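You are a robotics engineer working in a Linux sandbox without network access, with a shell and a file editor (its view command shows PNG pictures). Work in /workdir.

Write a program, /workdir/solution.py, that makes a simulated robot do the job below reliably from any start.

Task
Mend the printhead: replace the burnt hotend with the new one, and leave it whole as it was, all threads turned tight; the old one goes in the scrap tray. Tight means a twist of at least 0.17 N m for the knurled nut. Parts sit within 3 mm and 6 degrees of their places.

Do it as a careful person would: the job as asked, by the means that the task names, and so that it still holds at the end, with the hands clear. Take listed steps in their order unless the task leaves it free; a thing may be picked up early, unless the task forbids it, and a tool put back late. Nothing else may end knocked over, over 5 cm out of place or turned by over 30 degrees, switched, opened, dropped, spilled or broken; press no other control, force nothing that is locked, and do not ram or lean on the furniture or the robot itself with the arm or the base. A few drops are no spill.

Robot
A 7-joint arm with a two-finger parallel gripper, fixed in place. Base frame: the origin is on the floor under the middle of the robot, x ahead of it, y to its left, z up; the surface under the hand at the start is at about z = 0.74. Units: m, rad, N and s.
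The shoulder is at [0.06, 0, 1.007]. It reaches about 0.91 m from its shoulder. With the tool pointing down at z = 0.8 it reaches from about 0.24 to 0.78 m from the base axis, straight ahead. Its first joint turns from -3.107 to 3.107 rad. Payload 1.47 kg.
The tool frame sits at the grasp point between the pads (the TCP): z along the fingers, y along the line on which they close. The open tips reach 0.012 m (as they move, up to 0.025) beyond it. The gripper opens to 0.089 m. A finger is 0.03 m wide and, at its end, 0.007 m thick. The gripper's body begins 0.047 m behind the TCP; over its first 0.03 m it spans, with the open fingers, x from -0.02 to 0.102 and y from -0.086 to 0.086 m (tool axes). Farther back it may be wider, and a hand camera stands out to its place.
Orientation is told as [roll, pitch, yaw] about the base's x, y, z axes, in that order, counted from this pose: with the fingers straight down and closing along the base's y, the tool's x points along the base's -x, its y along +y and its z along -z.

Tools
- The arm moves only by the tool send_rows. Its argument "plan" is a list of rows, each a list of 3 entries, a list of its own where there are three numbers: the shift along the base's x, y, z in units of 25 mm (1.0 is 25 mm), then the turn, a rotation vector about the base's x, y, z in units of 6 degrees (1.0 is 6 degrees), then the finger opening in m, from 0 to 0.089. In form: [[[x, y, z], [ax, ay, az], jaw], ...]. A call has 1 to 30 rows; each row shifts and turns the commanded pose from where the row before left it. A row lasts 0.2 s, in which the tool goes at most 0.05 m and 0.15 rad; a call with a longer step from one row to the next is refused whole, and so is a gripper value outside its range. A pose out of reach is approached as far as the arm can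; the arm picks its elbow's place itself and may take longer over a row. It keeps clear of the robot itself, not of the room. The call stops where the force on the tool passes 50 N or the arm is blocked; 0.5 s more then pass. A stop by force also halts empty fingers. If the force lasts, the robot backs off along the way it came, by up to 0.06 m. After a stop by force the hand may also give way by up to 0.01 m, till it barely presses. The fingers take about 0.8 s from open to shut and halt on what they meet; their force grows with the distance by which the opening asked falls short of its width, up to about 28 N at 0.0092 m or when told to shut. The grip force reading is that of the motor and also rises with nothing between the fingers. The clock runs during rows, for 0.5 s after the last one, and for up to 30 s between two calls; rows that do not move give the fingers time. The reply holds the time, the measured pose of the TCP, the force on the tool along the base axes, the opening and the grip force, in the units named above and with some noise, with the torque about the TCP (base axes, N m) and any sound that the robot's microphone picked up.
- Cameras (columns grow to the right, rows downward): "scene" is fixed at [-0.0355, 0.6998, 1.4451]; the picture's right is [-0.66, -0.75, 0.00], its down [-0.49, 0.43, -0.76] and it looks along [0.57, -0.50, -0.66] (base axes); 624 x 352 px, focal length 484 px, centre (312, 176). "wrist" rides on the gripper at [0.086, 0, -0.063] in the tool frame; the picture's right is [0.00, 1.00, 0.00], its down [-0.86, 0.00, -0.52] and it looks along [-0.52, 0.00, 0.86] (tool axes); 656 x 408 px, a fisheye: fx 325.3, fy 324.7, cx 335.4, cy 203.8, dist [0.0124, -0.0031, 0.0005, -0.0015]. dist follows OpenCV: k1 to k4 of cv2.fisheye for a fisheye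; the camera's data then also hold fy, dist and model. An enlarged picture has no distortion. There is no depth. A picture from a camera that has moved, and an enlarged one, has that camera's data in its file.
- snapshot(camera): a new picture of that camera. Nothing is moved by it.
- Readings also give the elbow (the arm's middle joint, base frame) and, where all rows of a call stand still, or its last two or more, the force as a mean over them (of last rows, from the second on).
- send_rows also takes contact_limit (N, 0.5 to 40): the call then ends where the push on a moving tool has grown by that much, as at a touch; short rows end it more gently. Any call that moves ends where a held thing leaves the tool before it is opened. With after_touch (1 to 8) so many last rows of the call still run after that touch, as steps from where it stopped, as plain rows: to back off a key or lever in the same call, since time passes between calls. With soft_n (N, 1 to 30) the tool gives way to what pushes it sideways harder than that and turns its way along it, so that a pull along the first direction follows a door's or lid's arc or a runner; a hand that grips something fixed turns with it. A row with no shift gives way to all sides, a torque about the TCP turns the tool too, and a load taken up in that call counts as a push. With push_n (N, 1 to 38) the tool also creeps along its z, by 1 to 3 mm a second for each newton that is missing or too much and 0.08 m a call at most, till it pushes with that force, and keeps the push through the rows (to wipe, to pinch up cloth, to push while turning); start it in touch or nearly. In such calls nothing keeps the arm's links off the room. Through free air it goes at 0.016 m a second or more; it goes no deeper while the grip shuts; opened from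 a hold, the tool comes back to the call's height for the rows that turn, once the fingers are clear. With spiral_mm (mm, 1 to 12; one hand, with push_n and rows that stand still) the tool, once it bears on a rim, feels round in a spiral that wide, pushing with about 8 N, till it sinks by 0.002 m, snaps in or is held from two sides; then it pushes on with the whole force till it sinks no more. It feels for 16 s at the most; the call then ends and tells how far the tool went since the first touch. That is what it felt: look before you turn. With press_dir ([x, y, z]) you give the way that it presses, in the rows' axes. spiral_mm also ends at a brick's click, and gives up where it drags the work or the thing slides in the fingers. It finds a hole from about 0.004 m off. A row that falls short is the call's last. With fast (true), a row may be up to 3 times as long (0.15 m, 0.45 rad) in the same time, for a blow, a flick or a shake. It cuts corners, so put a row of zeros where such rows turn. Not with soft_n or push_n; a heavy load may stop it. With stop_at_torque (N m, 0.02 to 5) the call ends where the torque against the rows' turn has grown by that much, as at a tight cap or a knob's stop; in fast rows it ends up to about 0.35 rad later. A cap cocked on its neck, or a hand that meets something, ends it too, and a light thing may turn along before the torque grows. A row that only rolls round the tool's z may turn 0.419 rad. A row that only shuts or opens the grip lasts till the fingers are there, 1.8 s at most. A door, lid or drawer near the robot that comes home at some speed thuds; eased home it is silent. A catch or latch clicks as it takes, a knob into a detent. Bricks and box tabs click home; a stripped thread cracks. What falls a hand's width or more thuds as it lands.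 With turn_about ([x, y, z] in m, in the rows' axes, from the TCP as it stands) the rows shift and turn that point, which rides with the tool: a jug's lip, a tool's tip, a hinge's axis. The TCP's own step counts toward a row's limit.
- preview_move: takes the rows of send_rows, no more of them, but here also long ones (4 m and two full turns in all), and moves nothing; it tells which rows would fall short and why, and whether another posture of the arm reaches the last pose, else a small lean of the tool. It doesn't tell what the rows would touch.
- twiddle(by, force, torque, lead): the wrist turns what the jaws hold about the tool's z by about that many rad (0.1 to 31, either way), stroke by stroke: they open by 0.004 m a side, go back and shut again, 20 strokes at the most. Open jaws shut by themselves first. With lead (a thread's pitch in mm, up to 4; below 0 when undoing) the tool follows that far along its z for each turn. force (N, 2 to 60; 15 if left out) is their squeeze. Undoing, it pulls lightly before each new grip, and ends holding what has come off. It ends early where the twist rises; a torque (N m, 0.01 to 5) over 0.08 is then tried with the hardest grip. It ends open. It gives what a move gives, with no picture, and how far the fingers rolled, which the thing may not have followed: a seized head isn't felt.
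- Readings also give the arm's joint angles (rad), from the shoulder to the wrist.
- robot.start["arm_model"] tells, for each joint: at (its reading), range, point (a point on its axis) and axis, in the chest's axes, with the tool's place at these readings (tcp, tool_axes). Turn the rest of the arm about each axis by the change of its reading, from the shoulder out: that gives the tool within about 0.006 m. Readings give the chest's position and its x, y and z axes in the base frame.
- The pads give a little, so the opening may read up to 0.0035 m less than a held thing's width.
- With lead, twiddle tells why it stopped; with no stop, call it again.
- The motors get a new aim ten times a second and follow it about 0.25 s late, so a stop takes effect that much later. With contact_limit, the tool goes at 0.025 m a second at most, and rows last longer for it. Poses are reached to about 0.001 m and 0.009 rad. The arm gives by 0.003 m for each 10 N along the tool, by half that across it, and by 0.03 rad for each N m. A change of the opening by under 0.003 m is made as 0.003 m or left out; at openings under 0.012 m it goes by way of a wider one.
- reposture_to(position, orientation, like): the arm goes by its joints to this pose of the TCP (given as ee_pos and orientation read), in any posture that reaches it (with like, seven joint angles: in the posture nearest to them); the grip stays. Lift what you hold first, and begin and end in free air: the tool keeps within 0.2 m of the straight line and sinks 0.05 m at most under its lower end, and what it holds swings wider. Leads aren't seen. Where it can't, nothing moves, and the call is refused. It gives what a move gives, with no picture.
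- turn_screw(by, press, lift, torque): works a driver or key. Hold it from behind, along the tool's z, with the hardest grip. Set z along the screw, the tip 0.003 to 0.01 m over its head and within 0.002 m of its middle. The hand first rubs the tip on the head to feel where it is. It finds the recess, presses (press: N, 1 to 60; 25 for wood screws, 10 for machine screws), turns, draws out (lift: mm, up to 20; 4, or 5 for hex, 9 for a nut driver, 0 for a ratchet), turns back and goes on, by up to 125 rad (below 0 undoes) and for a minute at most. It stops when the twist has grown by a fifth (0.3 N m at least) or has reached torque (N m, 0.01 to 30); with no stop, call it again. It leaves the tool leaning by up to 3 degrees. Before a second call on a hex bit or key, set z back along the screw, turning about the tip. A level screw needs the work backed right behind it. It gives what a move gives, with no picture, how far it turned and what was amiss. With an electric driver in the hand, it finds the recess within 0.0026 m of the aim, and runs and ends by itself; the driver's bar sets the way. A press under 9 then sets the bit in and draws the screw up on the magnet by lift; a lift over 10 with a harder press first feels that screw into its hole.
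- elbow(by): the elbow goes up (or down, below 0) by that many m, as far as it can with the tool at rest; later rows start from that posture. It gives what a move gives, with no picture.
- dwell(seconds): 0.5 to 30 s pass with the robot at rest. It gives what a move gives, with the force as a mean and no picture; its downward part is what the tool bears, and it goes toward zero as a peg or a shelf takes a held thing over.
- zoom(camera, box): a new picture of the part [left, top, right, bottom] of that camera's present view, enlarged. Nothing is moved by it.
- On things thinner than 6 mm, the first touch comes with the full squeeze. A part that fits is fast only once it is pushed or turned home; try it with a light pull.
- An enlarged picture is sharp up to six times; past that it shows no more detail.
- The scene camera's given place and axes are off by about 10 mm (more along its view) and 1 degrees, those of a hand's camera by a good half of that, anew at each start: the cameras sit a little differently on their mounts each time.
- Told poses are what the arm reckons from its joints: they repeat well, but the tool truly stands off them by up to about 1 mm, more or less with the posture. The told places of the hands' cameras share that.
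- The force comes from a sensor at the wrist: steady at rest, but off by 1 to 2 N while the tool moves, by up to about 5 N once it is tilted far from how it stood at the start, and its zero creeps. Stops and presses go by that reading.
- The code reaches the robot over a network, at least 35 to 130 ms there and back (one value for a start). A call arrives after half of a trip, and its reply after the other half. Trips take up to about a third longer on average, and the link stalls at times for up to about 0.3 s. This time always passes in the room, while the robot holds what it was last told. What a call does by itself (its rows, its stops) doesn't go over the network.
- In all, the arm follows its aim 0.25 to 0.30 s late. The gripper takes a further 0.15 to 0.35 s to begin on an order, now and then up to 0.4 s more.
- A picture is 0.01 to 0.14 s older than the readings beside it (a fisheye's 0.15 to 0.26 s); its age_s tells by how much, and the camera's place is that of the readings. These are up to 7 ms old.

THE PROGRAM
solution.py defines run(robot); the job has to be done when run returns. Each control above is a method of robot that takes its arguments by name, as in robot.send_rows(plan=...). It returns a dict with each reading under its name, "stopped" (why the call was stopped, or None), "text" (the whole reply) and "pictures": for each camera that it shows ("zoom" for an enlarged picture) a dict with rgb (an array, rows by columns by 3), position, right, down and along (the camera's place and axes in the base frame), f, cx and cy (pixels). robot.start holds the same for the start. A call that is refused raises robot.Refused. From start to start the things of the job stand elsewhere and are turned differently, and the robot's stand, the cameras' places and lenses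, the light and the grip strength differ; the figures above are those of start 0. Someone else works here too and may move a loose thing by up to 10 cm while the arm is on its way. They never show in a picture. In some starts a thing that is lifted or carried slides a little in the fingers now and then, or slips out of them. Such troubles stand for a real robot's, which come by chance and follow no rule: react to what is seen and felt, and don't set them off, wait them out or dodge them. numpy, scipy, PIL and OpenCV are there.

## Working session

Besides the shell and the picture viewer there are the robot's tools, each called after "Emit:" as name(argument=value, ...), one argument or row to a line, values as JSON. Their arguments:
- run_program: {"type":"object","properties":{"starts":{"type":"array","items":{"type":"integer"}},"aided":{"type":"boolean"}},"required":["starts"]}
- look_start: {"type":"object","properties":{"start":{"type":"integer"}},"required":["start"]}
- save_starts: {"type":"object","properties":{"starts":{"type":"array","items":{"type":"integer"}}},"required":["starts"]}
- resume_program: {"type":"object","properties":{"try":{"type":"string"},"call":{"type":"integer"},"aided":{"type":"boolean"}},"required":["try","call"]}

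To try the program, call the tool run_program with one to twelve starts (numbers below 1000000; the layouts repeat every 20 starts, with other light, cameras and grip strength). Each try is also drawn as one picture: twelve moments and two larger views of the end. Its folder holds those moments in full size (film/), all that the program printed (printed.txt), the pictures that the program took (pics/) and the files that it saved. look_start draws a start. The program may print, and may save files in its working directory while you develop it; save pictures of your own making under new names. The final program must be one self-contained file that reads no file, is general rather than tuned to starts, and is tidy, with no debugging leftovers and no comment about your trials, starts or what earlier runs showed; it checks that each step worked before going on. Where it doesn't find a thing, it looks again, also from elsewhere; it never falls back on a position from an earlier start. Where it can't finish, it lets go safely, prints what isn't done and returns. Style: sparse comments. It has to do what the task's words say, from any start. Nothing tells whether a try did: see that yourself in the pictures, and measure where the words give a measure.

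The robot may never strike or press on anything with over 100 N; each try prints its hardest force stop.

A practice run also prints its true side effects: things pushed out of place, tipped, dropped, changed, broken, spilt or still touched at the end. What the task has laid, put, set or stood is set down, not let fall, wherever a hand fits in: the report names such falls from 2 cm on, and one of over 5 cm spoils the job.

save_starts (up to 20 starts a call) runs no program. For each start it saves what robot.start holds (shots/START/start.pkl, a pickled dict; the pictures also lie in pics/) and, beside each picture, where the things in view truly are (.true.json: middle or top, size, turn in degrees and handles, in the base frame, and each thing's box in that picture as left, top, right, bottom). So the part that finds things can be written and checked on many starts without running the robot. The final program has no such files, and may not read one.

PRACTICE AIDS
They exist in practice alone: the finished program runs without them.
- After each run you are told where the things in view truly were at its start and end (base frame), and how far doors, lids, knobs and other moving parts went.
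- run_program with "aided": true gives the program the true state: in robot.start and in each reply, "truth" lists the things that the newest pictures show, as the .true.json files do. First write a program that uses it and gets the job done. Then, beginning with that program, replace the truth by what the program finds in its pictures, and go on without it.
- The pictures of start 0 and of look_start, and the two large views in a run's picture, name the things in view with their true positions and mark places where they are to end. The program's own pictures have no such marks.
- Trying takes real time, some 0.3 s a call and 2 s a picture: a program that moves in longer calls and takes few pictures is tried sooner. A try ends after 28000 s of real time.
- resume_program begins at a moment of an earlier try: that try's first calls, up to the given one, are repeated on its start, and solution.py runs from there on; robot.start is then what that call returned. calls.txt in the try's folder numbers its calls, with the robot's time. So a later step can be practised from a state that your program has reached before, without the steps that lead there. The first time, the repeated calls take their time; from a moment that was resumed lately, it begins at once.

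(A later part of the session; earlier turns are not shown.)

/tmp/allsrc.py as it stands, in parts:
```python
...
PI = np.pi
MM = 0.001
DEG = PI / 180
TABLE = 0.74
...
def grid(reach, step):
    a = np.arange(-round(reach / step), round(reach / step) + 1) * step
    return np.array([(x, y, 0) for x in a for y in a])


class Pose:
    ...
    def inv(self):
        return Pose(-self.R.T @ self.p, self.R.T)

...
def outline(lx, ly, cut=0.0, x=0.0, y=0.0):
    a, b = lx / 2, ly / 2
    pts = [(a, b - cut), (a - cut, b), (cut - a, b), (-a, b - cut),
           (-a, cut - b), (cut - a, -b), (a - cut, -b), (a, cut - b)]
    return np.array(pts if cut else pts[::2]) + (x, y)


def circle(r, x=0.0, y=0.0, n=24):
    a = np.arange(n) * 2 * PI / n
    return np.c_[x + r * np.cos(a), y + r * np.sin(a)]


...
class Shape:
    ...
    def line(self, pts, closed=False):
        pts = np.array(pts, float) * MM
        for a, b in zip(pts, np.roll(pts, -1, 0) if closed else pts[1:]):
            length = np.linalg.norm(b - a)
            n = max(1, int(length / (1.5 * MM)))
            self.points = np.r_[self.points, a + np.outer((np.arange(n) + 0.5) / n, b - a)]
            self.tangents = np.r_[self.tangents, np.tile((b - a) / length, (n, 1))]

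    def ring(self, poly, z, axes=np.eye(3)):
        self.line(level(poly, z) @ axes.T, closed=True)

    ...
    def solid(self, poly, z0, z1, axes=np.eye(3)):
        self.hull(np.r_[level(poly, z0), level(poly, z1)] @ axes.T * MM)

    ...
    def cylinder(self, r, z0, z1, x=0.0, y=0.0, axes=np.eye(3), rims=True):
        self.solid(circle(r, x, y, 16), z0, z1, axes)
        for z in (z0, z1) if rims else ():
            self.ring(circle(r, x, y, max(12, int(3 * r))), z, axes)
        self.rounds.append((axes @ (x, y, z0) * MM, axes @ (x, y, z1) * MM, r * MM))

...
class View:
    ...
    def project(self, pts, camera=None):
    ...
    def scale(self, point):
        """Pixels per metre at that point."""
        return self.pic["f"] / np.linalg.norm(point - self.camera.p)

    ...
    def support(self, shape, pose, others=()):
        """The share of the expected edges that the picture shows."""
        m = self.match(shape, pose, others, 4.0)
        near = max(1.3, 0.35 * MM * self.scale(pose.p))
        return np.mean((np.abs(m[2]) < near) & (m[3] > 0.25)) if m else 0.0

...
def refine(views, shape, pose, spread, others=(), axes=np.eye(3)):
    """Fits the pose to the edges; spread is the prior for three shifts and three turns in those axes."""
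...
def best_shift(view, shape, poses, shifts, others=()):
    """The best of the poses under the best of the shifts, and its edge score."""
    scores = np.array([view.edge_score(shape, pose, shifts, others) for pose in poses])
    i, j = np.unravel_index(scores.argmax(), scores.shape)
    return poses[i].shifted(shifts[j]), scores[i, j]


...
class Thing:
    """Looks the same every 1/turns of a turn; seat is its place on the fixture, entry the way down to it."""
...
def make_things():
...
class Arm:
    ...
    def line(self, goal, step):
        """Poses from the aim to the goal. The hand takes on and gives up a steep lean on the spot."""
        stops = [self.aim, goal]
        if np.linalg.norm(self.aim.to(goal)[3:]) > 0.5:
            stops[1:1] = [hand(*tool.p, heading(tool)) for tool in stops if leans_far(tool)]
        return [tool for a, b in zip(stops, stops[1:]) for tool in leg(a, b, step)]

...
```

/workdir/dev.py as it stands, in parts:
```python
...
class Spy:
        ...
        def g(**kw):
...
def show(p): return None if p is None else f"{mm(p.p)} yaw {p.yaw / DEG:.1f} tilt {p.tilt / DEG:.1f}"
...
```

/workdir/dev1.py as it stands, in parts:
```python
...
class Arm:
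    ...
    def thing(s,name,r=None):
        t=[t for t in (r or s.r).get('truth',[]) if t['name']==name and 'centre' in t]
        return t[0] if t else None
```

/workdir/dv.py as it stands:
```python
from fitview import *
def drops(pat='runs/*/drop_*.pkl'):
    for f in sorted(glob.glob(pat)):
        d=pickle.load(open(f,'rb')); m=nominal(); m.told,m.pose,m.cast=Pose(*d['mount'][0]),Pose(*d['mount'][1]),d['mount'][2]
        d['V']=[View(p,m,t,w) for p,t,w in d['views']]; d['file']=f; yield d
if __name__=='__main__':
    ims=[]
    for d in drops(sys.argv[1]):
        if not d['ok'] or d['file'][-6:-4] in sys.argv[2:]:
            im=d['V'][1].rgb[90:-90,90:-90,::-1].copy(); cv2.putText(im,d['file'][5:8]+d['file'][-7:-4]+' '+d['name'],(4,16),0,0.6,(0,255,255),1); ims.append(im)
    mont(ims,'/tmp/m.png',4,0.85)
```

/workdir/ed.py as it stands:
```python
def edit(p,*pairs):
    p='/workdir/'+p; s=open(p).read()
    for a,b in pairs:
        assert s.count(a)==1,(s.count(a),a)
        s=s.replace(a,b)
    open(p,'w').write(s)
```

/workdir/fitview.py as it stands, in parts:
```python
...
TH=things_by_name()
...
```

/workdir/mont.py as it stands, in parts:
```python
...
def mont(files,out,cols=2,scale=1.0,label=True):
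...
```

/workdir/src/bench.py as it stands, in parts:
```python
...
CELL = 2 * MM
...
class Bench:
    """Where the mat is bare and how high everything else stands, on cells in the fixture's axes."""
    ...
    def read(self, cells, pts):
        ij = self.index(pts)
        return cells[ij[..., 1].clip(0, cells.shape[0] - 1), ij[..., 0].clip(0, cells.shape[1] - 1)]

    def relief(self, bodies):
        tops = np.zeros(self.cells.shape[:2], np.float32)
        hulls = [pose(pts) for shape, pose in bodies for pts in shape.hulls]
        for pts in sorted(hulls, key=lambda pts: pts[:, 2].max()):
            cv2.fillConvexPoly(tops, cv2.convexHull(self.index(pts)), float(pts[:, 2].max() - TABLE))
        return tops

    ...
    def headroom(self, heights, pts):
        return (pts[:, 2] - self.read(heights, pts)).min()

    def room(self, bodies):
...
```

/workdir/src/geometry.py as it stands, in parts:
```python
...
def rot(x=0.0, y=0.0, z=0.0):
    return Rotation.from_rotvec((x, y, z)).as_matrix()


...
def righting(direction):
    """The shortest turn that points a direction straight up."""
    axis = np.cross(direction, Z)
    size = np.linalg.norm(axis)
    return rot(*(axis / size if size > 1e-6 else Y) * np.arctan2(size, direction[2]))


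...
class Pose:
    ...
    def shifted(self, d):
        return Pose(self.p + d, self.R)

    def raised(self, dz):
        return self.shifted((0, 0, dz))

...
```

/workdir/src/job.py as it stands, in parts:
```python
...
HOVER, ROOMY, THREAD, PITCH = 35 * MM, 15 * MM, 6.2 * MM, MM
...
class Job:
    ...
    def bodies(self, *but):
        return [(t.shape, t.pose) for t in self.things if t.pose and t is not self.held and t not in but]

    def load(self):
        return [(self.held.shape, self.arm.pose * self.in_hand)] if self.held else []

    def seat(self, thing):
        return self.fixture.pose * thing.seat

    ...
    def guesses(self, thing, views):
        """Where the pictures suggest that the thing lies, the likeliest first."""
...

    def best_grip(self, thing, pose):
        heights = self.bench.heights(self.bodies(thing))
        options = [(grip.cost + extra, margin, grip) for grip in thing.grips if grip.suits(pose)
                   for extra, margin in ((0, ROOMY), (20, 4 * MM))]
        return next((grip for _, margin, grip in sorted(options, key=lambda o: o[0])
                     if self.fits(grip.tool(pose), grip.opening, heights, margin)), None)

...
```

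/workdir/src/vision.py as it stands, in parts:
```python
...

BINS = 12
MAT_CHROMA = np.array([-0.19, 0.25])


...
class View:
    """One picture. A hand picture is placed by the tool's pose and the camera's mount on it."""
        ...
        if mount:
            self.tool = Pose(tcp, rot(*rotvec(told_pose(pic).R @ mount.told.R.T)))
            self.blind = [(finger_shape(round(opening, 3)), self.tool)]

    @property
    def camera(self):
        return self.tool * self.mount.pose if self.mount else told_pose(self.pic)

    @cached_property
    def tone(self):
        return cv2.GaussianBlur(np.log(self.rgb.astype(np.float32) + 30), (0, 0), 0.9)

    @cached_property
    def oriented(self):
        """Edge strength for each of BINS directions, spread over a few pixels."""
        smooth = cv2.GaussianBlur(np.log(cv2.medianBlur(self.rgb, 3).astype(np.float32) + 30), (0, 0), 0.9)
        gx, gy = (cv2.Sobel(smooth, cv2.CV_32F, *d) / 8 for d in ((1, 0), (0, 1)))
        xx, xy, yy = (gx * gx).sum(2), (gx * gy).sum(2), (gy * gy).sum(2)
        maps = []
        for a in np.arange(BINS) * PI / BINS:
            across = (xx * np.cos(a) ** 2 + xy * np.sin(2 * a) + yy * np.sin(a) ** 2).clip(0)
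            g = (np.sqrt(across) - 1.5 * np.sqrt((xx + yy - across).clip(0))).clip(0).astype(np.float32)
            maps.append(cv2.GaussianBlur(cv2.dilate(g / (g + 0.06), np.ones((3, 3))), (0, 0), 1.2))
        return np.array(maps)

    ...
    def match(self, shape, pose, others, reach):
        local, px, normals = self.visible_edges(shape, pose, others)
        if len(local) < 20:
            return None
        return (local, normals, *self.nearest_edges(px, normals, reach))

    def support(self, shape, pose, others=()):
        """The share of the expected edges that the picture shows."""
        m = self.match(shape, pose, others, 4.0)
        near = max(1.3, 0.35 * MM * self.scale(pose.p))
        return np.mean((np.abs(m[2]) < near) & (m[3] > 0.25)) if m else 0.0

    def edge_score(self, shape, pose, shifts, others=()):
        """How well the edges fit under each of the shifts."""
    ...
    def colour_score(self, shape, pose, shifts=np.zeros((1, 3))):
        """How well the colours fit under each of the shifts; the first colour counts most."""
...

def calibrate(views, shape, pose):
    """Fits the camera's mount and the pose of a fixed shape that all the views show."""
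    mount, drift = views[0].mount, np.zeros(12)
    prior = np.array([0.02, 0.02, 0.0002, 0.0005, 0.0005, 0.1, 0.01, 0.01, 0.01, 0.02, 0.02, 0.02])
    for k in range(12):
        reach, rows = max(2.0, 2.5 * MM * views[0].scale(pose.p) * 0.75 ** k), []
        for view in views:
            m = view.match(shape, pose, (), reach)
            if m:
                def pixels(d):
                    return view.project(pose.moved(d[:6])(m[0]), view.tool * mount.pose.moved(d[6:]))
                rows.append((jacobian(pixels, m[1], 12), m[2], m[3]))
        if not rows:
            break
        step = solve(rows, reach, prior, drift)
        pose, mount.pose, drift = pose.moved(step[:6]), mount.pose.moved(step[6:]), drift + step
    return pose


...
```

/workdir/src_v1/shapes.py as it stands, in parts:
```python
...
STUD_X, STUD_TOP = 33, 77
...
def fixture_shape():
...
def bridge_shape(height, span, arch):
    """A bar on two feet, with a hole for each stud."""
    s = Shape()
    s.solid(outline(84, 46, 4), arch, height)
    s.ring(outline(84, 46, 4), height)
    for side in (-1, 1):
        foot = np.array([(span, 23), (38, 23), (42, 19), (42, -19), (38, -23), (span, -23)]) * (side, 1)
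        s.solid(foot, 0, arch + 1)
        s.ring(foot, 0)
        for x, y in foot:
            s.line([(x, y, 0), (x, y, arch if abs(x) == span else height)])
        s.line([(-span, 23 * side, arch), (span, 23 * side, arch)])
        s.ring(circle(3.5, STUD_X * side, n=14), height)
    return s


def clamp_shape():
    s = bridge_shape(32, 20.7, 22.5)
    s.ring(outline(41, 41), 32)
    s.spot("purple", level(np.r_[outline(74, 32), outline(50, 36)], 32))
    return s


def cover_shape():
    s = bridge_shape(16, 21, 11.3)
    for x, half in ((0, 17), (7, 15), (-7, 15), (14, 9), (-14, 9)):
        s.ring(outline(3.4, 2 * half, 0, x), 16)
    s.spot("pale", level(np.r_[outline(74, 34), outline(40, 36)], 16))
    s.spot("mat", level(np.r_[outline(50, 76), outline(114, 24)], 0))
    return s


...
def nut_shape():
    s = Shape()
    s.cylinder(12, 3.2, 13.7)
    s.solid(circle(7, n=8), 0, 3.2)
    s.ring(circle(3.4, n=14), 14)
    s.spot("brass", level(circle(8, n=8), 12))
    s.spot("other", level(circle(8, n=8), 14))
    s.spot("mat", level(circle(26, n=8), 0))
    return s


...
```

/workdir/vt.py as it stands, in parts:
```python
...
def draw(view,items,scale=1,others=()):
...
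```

View /tmp/m.png

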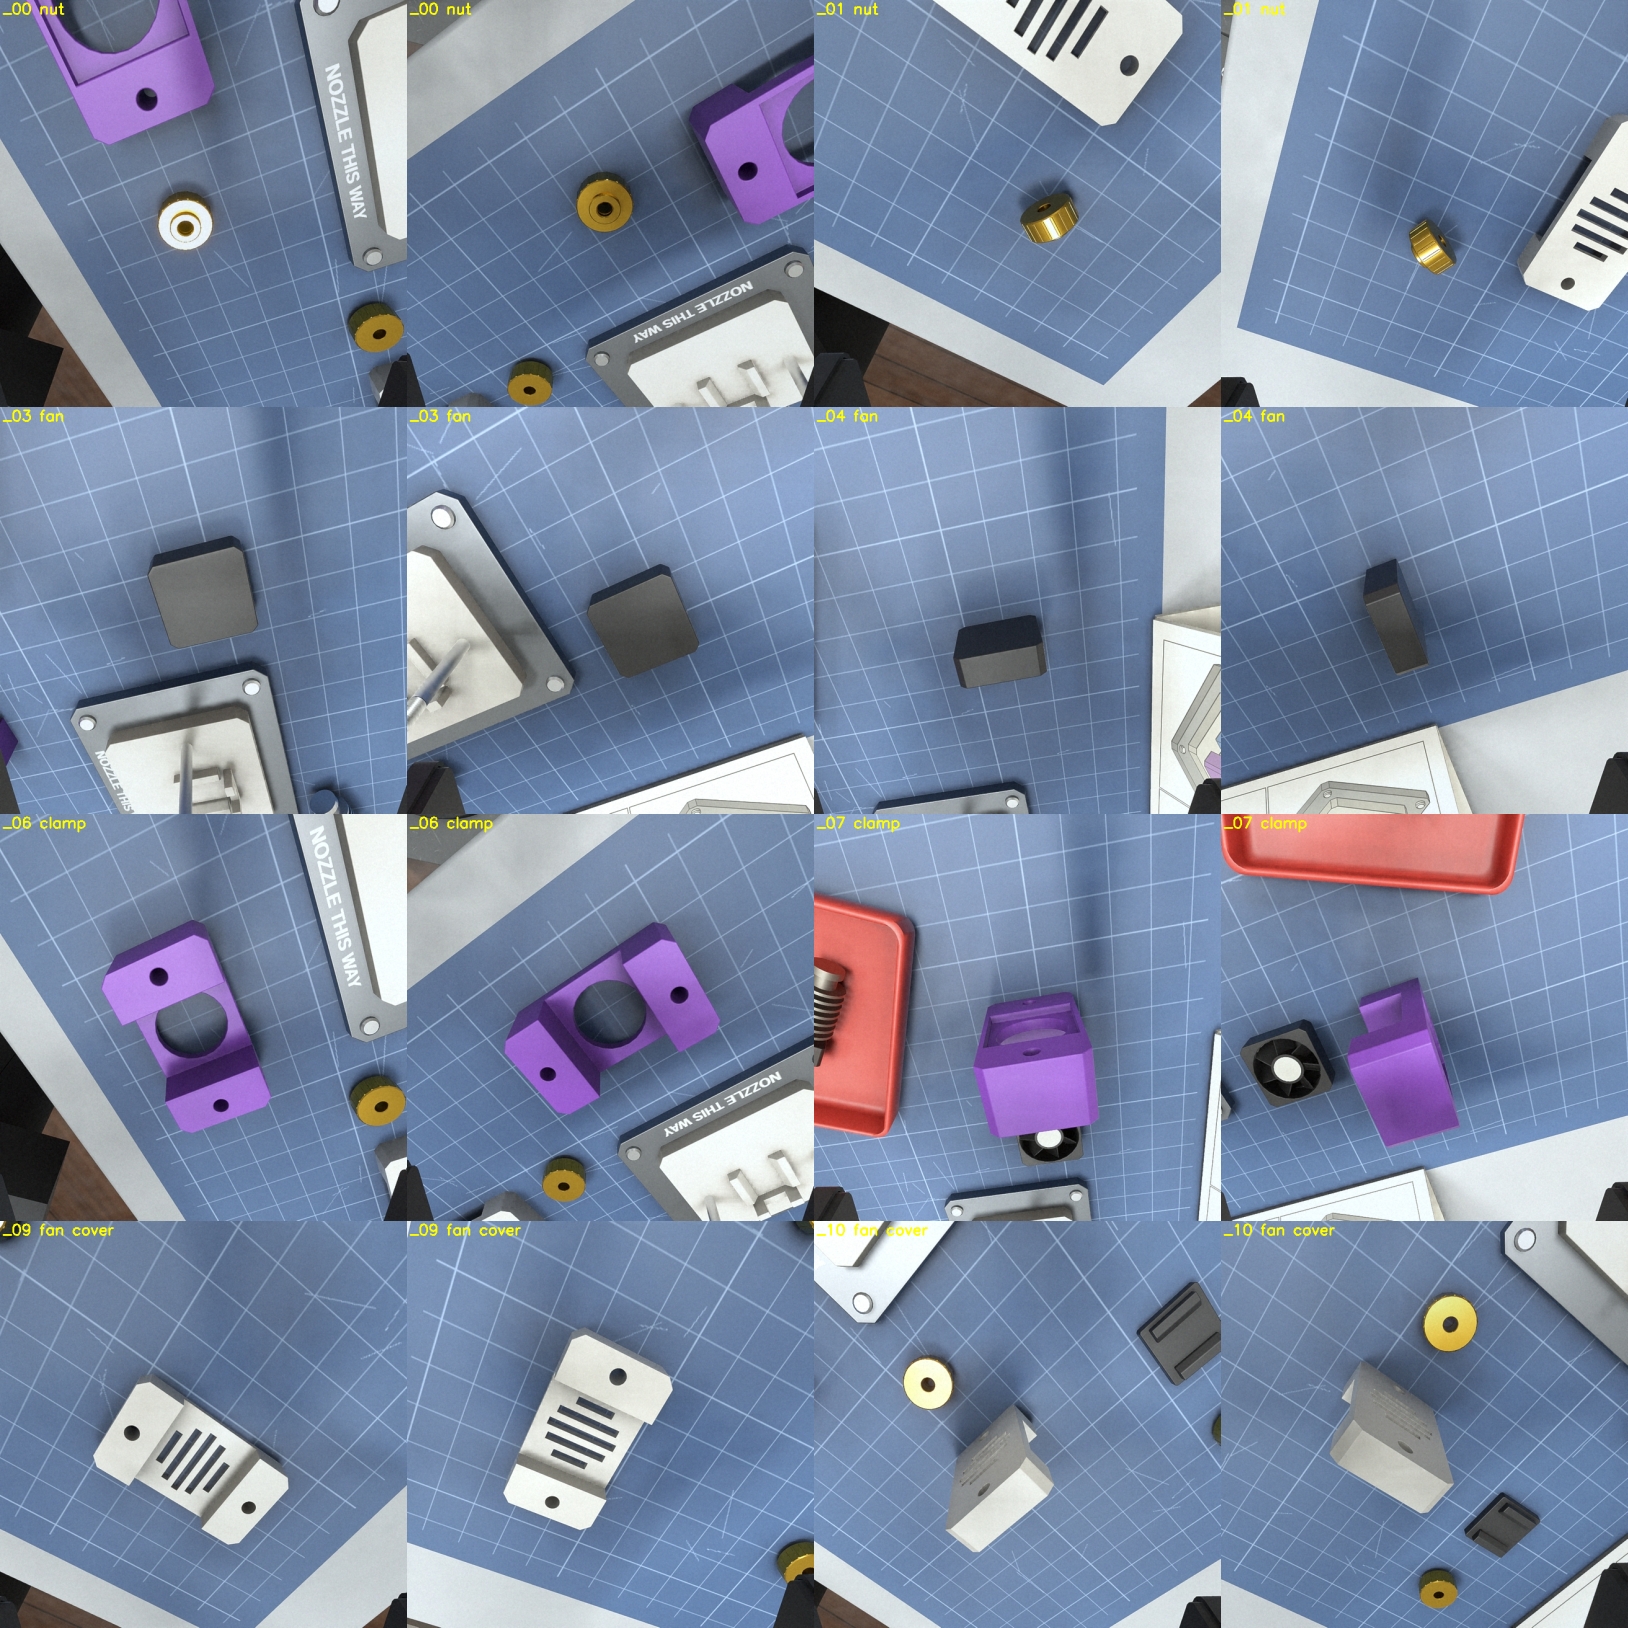

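```bash
cd /workdir
python3 - <<'E'
from ed import edit
edit('src/shapes.py',('''        s.line([(-span, 23 * side, arch), (span, 23 * side, arch)])
        s.ring(circle(3.5, STUD_X * side, n=14), height)
''','''        for z in (0, height):
            s.ring(circle(3.5, STUD_X * side, n=14), z)
    s.ring(outline(2 * span, 46), arch)
'''),('''    s.ring(outline(41, 41), 32)
''','''    s.ring(outline(41, 41), 32)
    s.ring(circle(16, n=32), 22.5)
'''),('''    for x, half in ((0, 17), (7, 15), (-7, 15), (14, 9), (-14, 9)):
        s.ring(outline(3.4, 2 * half, 0, x), 16)
''','''    for (x, half), z in product(((0, 17), (7, 15), (-7, 15), (14, 9), (-14, 9)), (11.3, 16)):
        s.ring(outline(3.4, 2 * half, 0, x), z)
'''),('''    s.solid(circle(7, n=8), 0, 3.2)
    s.ring(circle(3.4, n=14), 14)
''','''    s.cylinder(7, 0, 3.2)
    for z in (0, 14):
        s.ring(circle(3.4, n=14), z)
'''),("        s.solid(foot, 0, arch + 1)\n","        s.solid(foot, 0, height)\n"))
E
cat > t18.py <<'E'
from dv import *
ims=[]
for d in drops('runs/026*/drop_0[0369].pkl'):
    t=TH[d['name']]; pose=Pose(*d['poses'][d['idx']]); V=d['V'][1:]
    pose,_=best_shift(V[1],t.shape,[pose],grid(4*MM,.5*MM))
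    pose=refine(V,t.shape,pose,(3*MM,)*3+(.1,)*3); print(d['name'],[round(v.support(t.shape,pose),2) for v in V],(pose(t.shape.middle)-d['truth']['centre'])*1e3,pose.tilt/DEG)
    for v in V:
        c=v.project(pose(t.shape.middle)).astype(int); h=int(v.scale(pose.p)*(t.shape.radius+.003)); k=190/h
        im=draw(v,[(t.shape,pose)],k); x,y=(c*k).astype(int); ims.append(im[max(0,y-190):y+190,max(0,x-190):x+190])
mont(ims,'/tmp/m.png',4,1)
E
python3 t18.py
```

```text
nut [np.float64(0.78), np.float64(0.83)] [-0.6195 -0.681  -3.6256] 176.0799787921068
fan [np.float64(0.95), np.float64(0.92)] [ 0.0906  0.2514 -0.2906] 179.83320422411342
clamp [np.float64(0.83), np.float64(0.89)] [ 0.1972 -0.3854 -1.2066] 179.78830499315416
fan cover [np.float64(0.95), np.float64(0.98)] [ 0.1409  0.5059 -0.4279] 179.873935585695
```

View /tmp/m.png

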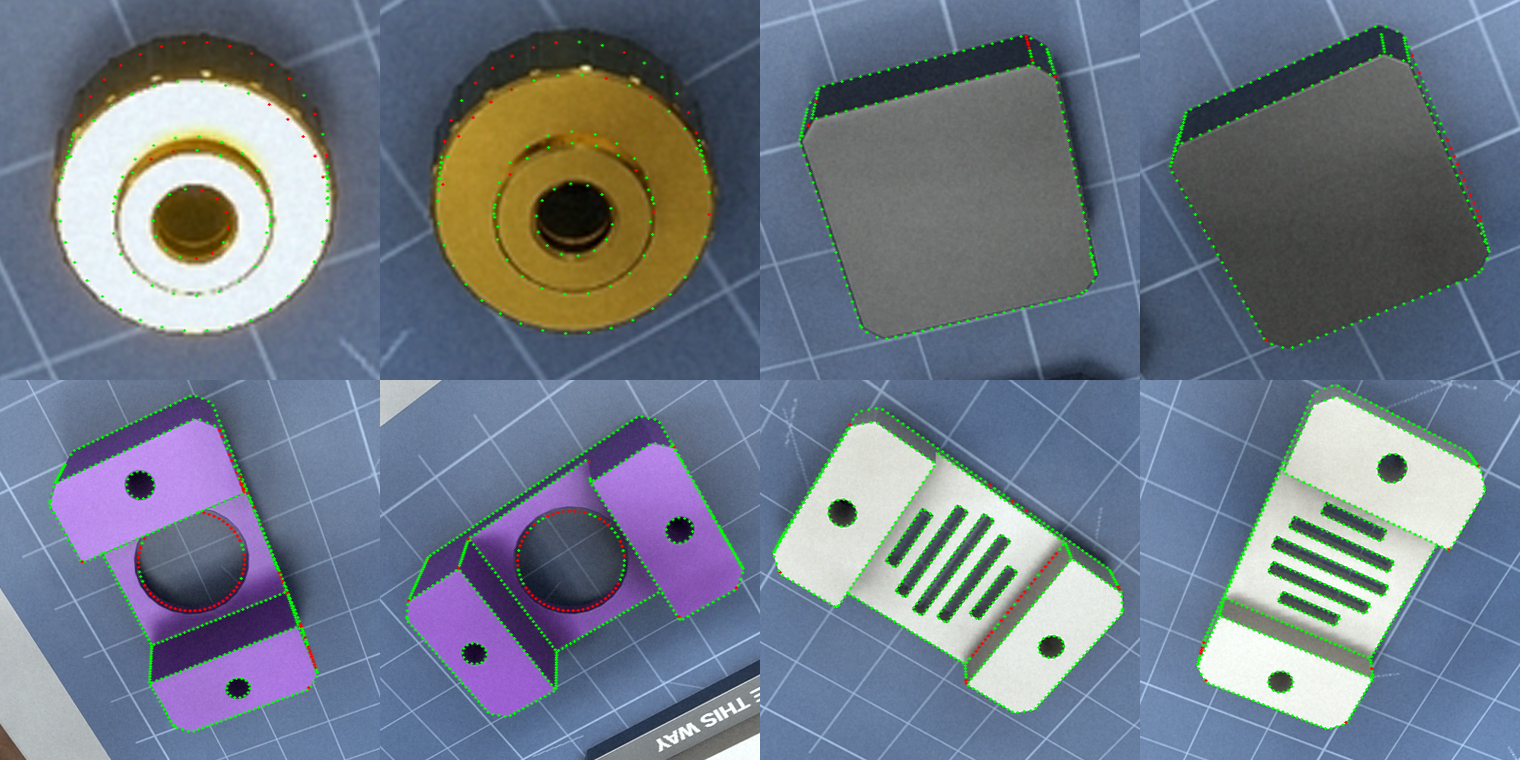

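```bash
cd /workdir && python3 - <<'E'
from ed import edit
edit('src/shapes.py',("circle(16, n=32), 22.5","circle(17, n=32), 22.5"))
edit('src/vision.py',('''    def support(self, shape, pose, others=()):
        """The share of the expected edges that the picture shows."""
        m = self.match(shape, pose, others, 4.0)
        near = max(1.3, 0.35 * MM * self.scale(pose.p))
        return np.mean((np.abs(m[2]) < near) & (m[3] > 0.25)) if m else 0.0
''','''    def hits(self, shape, pose, others=()):
        """Which of the expected edge points the picture shows."""
        m = self.match(shape, pose, others, 4.0)
        near = max(1.3, 0.35 * MM * self.scale(pose.p))
        return (np.abs(m[2]) < near) & (m[3] > 0.25) if m else np.zeros(1, bool)

    def support(self, shape, pose, others=()):
        return self.hits(shape, pose, others).mean()
'''),('''    @cached_property
    def tone(self):''','''    @cached_property
    def halved(self):
        rgb = cv2.resize(self.rgb, None, fx=0.5, fy=0.5, interpolation=cv2.INTER_AREA)
        view = View({**self.pic, "rgb": rgb, **{k: self.pic[k] / 2 for k in ("f", "fy", "cx", "cy") if k in self.pic}})
        view.mount, view.tool, view.blind = self.mount, self.tool, self.blind
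        return view

    @cached_property
    def tone(self):'''),
('''def calibrate(views''','''def identify(views, thing, place, drop, others, seats):
    """The thing's pose about that place, whichever way it lies, and the share of its edges that show.

    drop tells how far sets of points can sink before they rest on something.
    """
    shape, coarse = thing.shape, [view.halved for view in views]

    def best(turns, centre, shifts, views, count):
        found = []
        for R in turns:
            pose = Pose(centre - R @ shape.middle, R)
            offsets = shifts - np.outer(drop(pose(shape.outside) + shifts[:, None]), Z)
            colours = np.max([view.colour_score(shape, pose, offsets) for view in views], 0)
            scores = sum(view.edge_score(shape, pose, offsets) for view in views) * colours ** 0.25
            found.append((scores.max(), pose.shifted(offsets[scores.argmax()])))
        return [pose for _, pose in sorted(found, key=lambda f: -f[0])[:count]]

    tips = [np.zeros(3)] + [(*xy, 0) for angle, n in ((9, 6), (18, 12), (27, 12)) for xy in circle(angle * DEG, n=n)]
    starts = list(seats)
    for up in thing.ups:
        yaws = np.arange(0, 2 * PI / (len(thing.symmetries) if up[2] else 1), 10 * DEG)
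        turns = [rot(z=yaw) @ righting(up) for yaw in yaws]
        for pose in best(turns, place, grid(30 * MM, 2.5 * MM), coarse, 2):
            turns = [rot(*tip) @ rot(z=yaw * DEG) @ pose.R for tip in tips for yaw in (-5, 0, 5)]
            for pose in best(turns, pose(shape.middle), grid(9 * MM, 1.5 * MM), coarse, 2):
                starts.append(pose)
    fits = []
    for pose in starts:
        pose = refine(views, shape, refine(coarse, shape, pose, ANYHOW, others), ANYHOW, others)
        hits = np.concatenate([view.hits(shape, pose, others) for view in views])
        fits.append(((hits - 0.5).sum(), hits.mean(), pose))
    return max(fits, key=lambda fit: fit[0])[1:]


def calibrate(views'''),("BINS = 12\n","BINS = 12\nANYHOW = (4 * MM, 4 * MM, 4 * MM, 0.15, 0.15, 0.15)\n"))
edit('src/geometry.py',('''    @cached_property
    def middle(self):''','''    @cached_property
    def outside(self):
        """A thin sample of the edge points."""
        return self.points[::max(1, len(self.points) // 120)]

    @cached_property
    def middle(self):'''))
E
cat > t19.py <<'E'
from dv import *
import multiprocessing
def setup(d):
    job=Job.__new__(Job); job.nuts,job.cover,job.fan,job.clamp,job.burnt,job.new,job.tray=make_things()
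    job.fixture=Thing('fixture',fixture_shape(),1); job.things=[job.fixture,*job.nuts,job.cover,job.fan,job.clamp,job.burnt,job.new,job.tray]; job.held=None
    for t,p in zip(job.things,d['poses']): t.pose=p and Pose(*p)
    st=pickle.load(open(f"/workdir/runs/{d['src']}/state_7.pkl",'rb'))
    b=job.bench=Bench.__new__(Bench); b.frame=Pose(*st['bench'][0]); b.bare,b.clutter,b.leaflet=st['bench'][1],st['bench'][2],st['bench'][3].astype(float)
    v,u=np.mgrid[0:0.64:CELL,0:0.92:CELL]; b.cells=b.frame(np.stack([u,v,0*u],-1))
    t=job.things[d['idx']]; t.pose=None
    return job,t
def one(f):
    d=next(drops(f)); job,t=setup(d); c=np.array(d['truth']['centre']); t0=time.time()
    G=job.guesses(t,d['V'][:1]); e=[round(np.linalg.norm((g(t.shape.middle)-c)[:2])*1e3) for g in G]
    place=min((g(t.shape.middle) for g in G),key=lambda p:np.linalg.norm(p-c)) if G and min(e)<35 else c
    V=d['V'][1:]; s,pose=job.identify(V,t,place)
    err=(pose(t.shape.middle)-c)*1e3; bad=np.abs(err).max()>2.5 or abs(pose.tilt/DEG-d['truth']['tilt'])>6 or s<0.6 or not e or e[0]>25
    c2=V[0].project(c).astype(int); h=int(V[0].scale(c)*(t.shape.radius+.012)); k=140/h
    im=draw(V[0],[(t.shape,pose)],k,job.bodies()); x,y=(c2*k).astype(int); im=im[max(0,y-140):y+140,max(0,x-140):x+140].copy(); cv2.putText(im,f[5:8]+f[-7:-4],(4,16),0,.6,(0,255,255),2)
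    return bad,f"{f[5:8]}{f[-7:-4]} {t.name} guess{e} s{s:.2f} err{err.round().astype(int).tolist()} tilt {pose.tilt/DEG:.0f}/{d['truth']['tilt']} {time.time()-t0:.0f}s",im,d['truth']['tilt']>3
if __name__=='__main__':
    F=sorted(f for p in sys.argv[1:] for f in glob.glob(p))
    with multiprocessing.Pool(2) as P: R=P.map(one,F)
    for bad,l,im,odd in R:
        if bad or len(R)<12: print('BAD' if bad else 'ok ',l)
    print(len(R),'cases',sum(r[0] for r in R),'bad; odd ok:',[r[1].split(' s')[1][:4] for r in R if r[3] and not r[0]], 'max time',max(int(r[1].split()[-1][:-1]) for r in R))
    ims=[r[2] for r in R if r[0]]
    if ims: mont(ims,'/tmp/m.png',5,1)
E
python3 - <<'E'
from ed import edit
edit('src/job.py',('''    def best_grip(self''','''    def identify(self, views, thing, place):
        others = self.bodies(thing)
        floor = self.bench.relief(others, 0.07) + TABLE
        seats = [self.seat(thing).raised(THREAD * (thing in self.nuts))]
        return identify(views, thing, place, lambda pts: self.bench.headroom(floor, pts), others, seats)

    def best_grip(self'''))
edit('src/bench.py',("        return (pts[:, 2] - self.read(heights, pts)).min()\n","        return (pts[..., 2] - self.read(heights, pts)).min(-1)\n"),
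('''    def relief(self, bodies):
''','''    def relief(self, bodies, below=1.0):
'''),('''        hulls = [pose(pts) for shape, pose in bodies for pts in shape.hulls]
''','''        hulls = [pose(pts) for shape, pose in bodies for pts in shape.hulls if np.ptp(pts[:, 2]) < below]
'''))
edit('src/job.py',("self.bench.relief(others, 0.07)","self.bench.relief(others, 0.05)"))
E
export OMP_NUM_THREADS=1; time python3 t19.py 'runs/02[346]*/drop_*.pkl'
```

```text
BAD 023_00 nut guess[2, 416, 399] s0.73 err[-2, -4, 4] tilt 54/0 2s
BAD 023_01 nut guess[378, 272, 283] s0.90 err[0, 3, 4] tilt 179/180 2s
BAD 023_02 nut guess[1, 417, 397] s0.73 err[-2, -3, 0] tilt 24/0 2s
BAD 023_03 nut guess[1, 415, 430] s0.68 err[0, 1, 6] tilt 179/0 2s
BAD 023_04 nut guess[460, 349, 428] s0.91 err[0, 1, 3] tilt 178/180 2s
BAD 023_05 fan cover guess[100, 98, 368] s0.98 err[0, 0, -1] tilt 6/6 7s
BAD 024_00 nut guess[1, 449, 467] s0.87 err[0, 2, 4] tilt 179/180 2s
BAD 024_01 nut guess[1, 369, 257] s0.71 err[-1, -3, 5] tilt 54/0 2s
BAD 024_02 nut guess[263, 23, 325] s0.90 err[0, 2, 3] tilt 2/0 2s
BAD 024_06 fan cover guess[44, 43, 23] s0.92 err[0, 0, 0] tilt 0/0 7s
BAD 024_13 fan guess[2, 268] s0.84 err[-4, 2, 10] tilt 169/17 3s
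BAD 024_14 clamp guess[29, 28, 15] s0.96 err[0, 0, -1] tilt 0/0 7s
BAD 026_00 nut guess[1, 111, 434] s0.80 err[-1, -1, -4] tilt 175/165 4s
BAD 026_03 fan guess[153, 3, 277] s0.94 err[0, 0, 0] tilt 180/180 6s
35 cases 14 bad; odd ok: ['0.78', '0.94', '0.95', '0.91', '0.97', '0.65'] max time 13
real	2m19.203s
user	3m42.576s
sys	0m0.914s
```

```bash
cd /workdir && python3 - <<'E'
from dv import *
for d in drops('runs/02[34]*/drop_*.pkl'):
    F=Pose(*d['poses'][0]); c=np.array(d['truth']['centre'])
    print(d['file'][7:8]+d['file'][-7:-4],d['name'][:5],round(np.linalg.norm((c-d['last'])[:2])*1e3),(F.inv(c)*1e3).round().astype(int).tolist(),d['truth']['tilt'],end=' | ')
ims=[]
for f in ('023_start12/drop_01','023_start12/drop_05','024_start12/drop_06','024_start12/drop_13'):
    d=next(drops(f'runs/{f}.pkl')); ims.append(d['V'][0].rgb[...,::-1])
mont(ims,'/tmp/m2.png',2,1)
E
```

```text
3_00 nut 3 [-101, -1, 7] 0 | 3_01 nut 175 [-175, 63, 7] 180 | 3_02 nut 3 [-97, -6, 7] 0 | 3_03 nut 2 [-98, -5, 7] 0 | 3_04 nut 106 [-40, -91, 7] 180 | 3_05 fan c 80 [-2, 81, 13] 6 | 4_00 nut 53 [-153, -4, 7] 180 | 4_01 nut 1 [-101, 37, 7] 0 | 4_02 nut 1 [-33, 0, 79] 0 | 4_03 fan c 4 [102, -102, 8] 0 | 4_04 fan c 2 [105, -102, 8] 0 | 4_05 fan c 2 [107, -102, 8] 0 | 4_06 fan c 1 [0, 0, 58] 0 | 4_07 fan c 2 [100, -101, 8] 0 | 4_08 fan c 0 [100, -101, 8] 0 | 4_09 fan c 51 [96, -97, 8] 0 | 4_10 fan 10 [-110, 61, 7] 0 | 4_11 fan 2 [-113, 61, 7] 0 | 4_12 fan 2 [-111, 61, 7] 0 | 4_13 fan 4 [-3, 2, 58] 17 | 4_14 clamp 1 [0, 0, 34] 0 | 4_15 clamp 1 [0, 0, 34] 0 | 4_16 clamp 39 [42, 11, 34] 0 | 
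```

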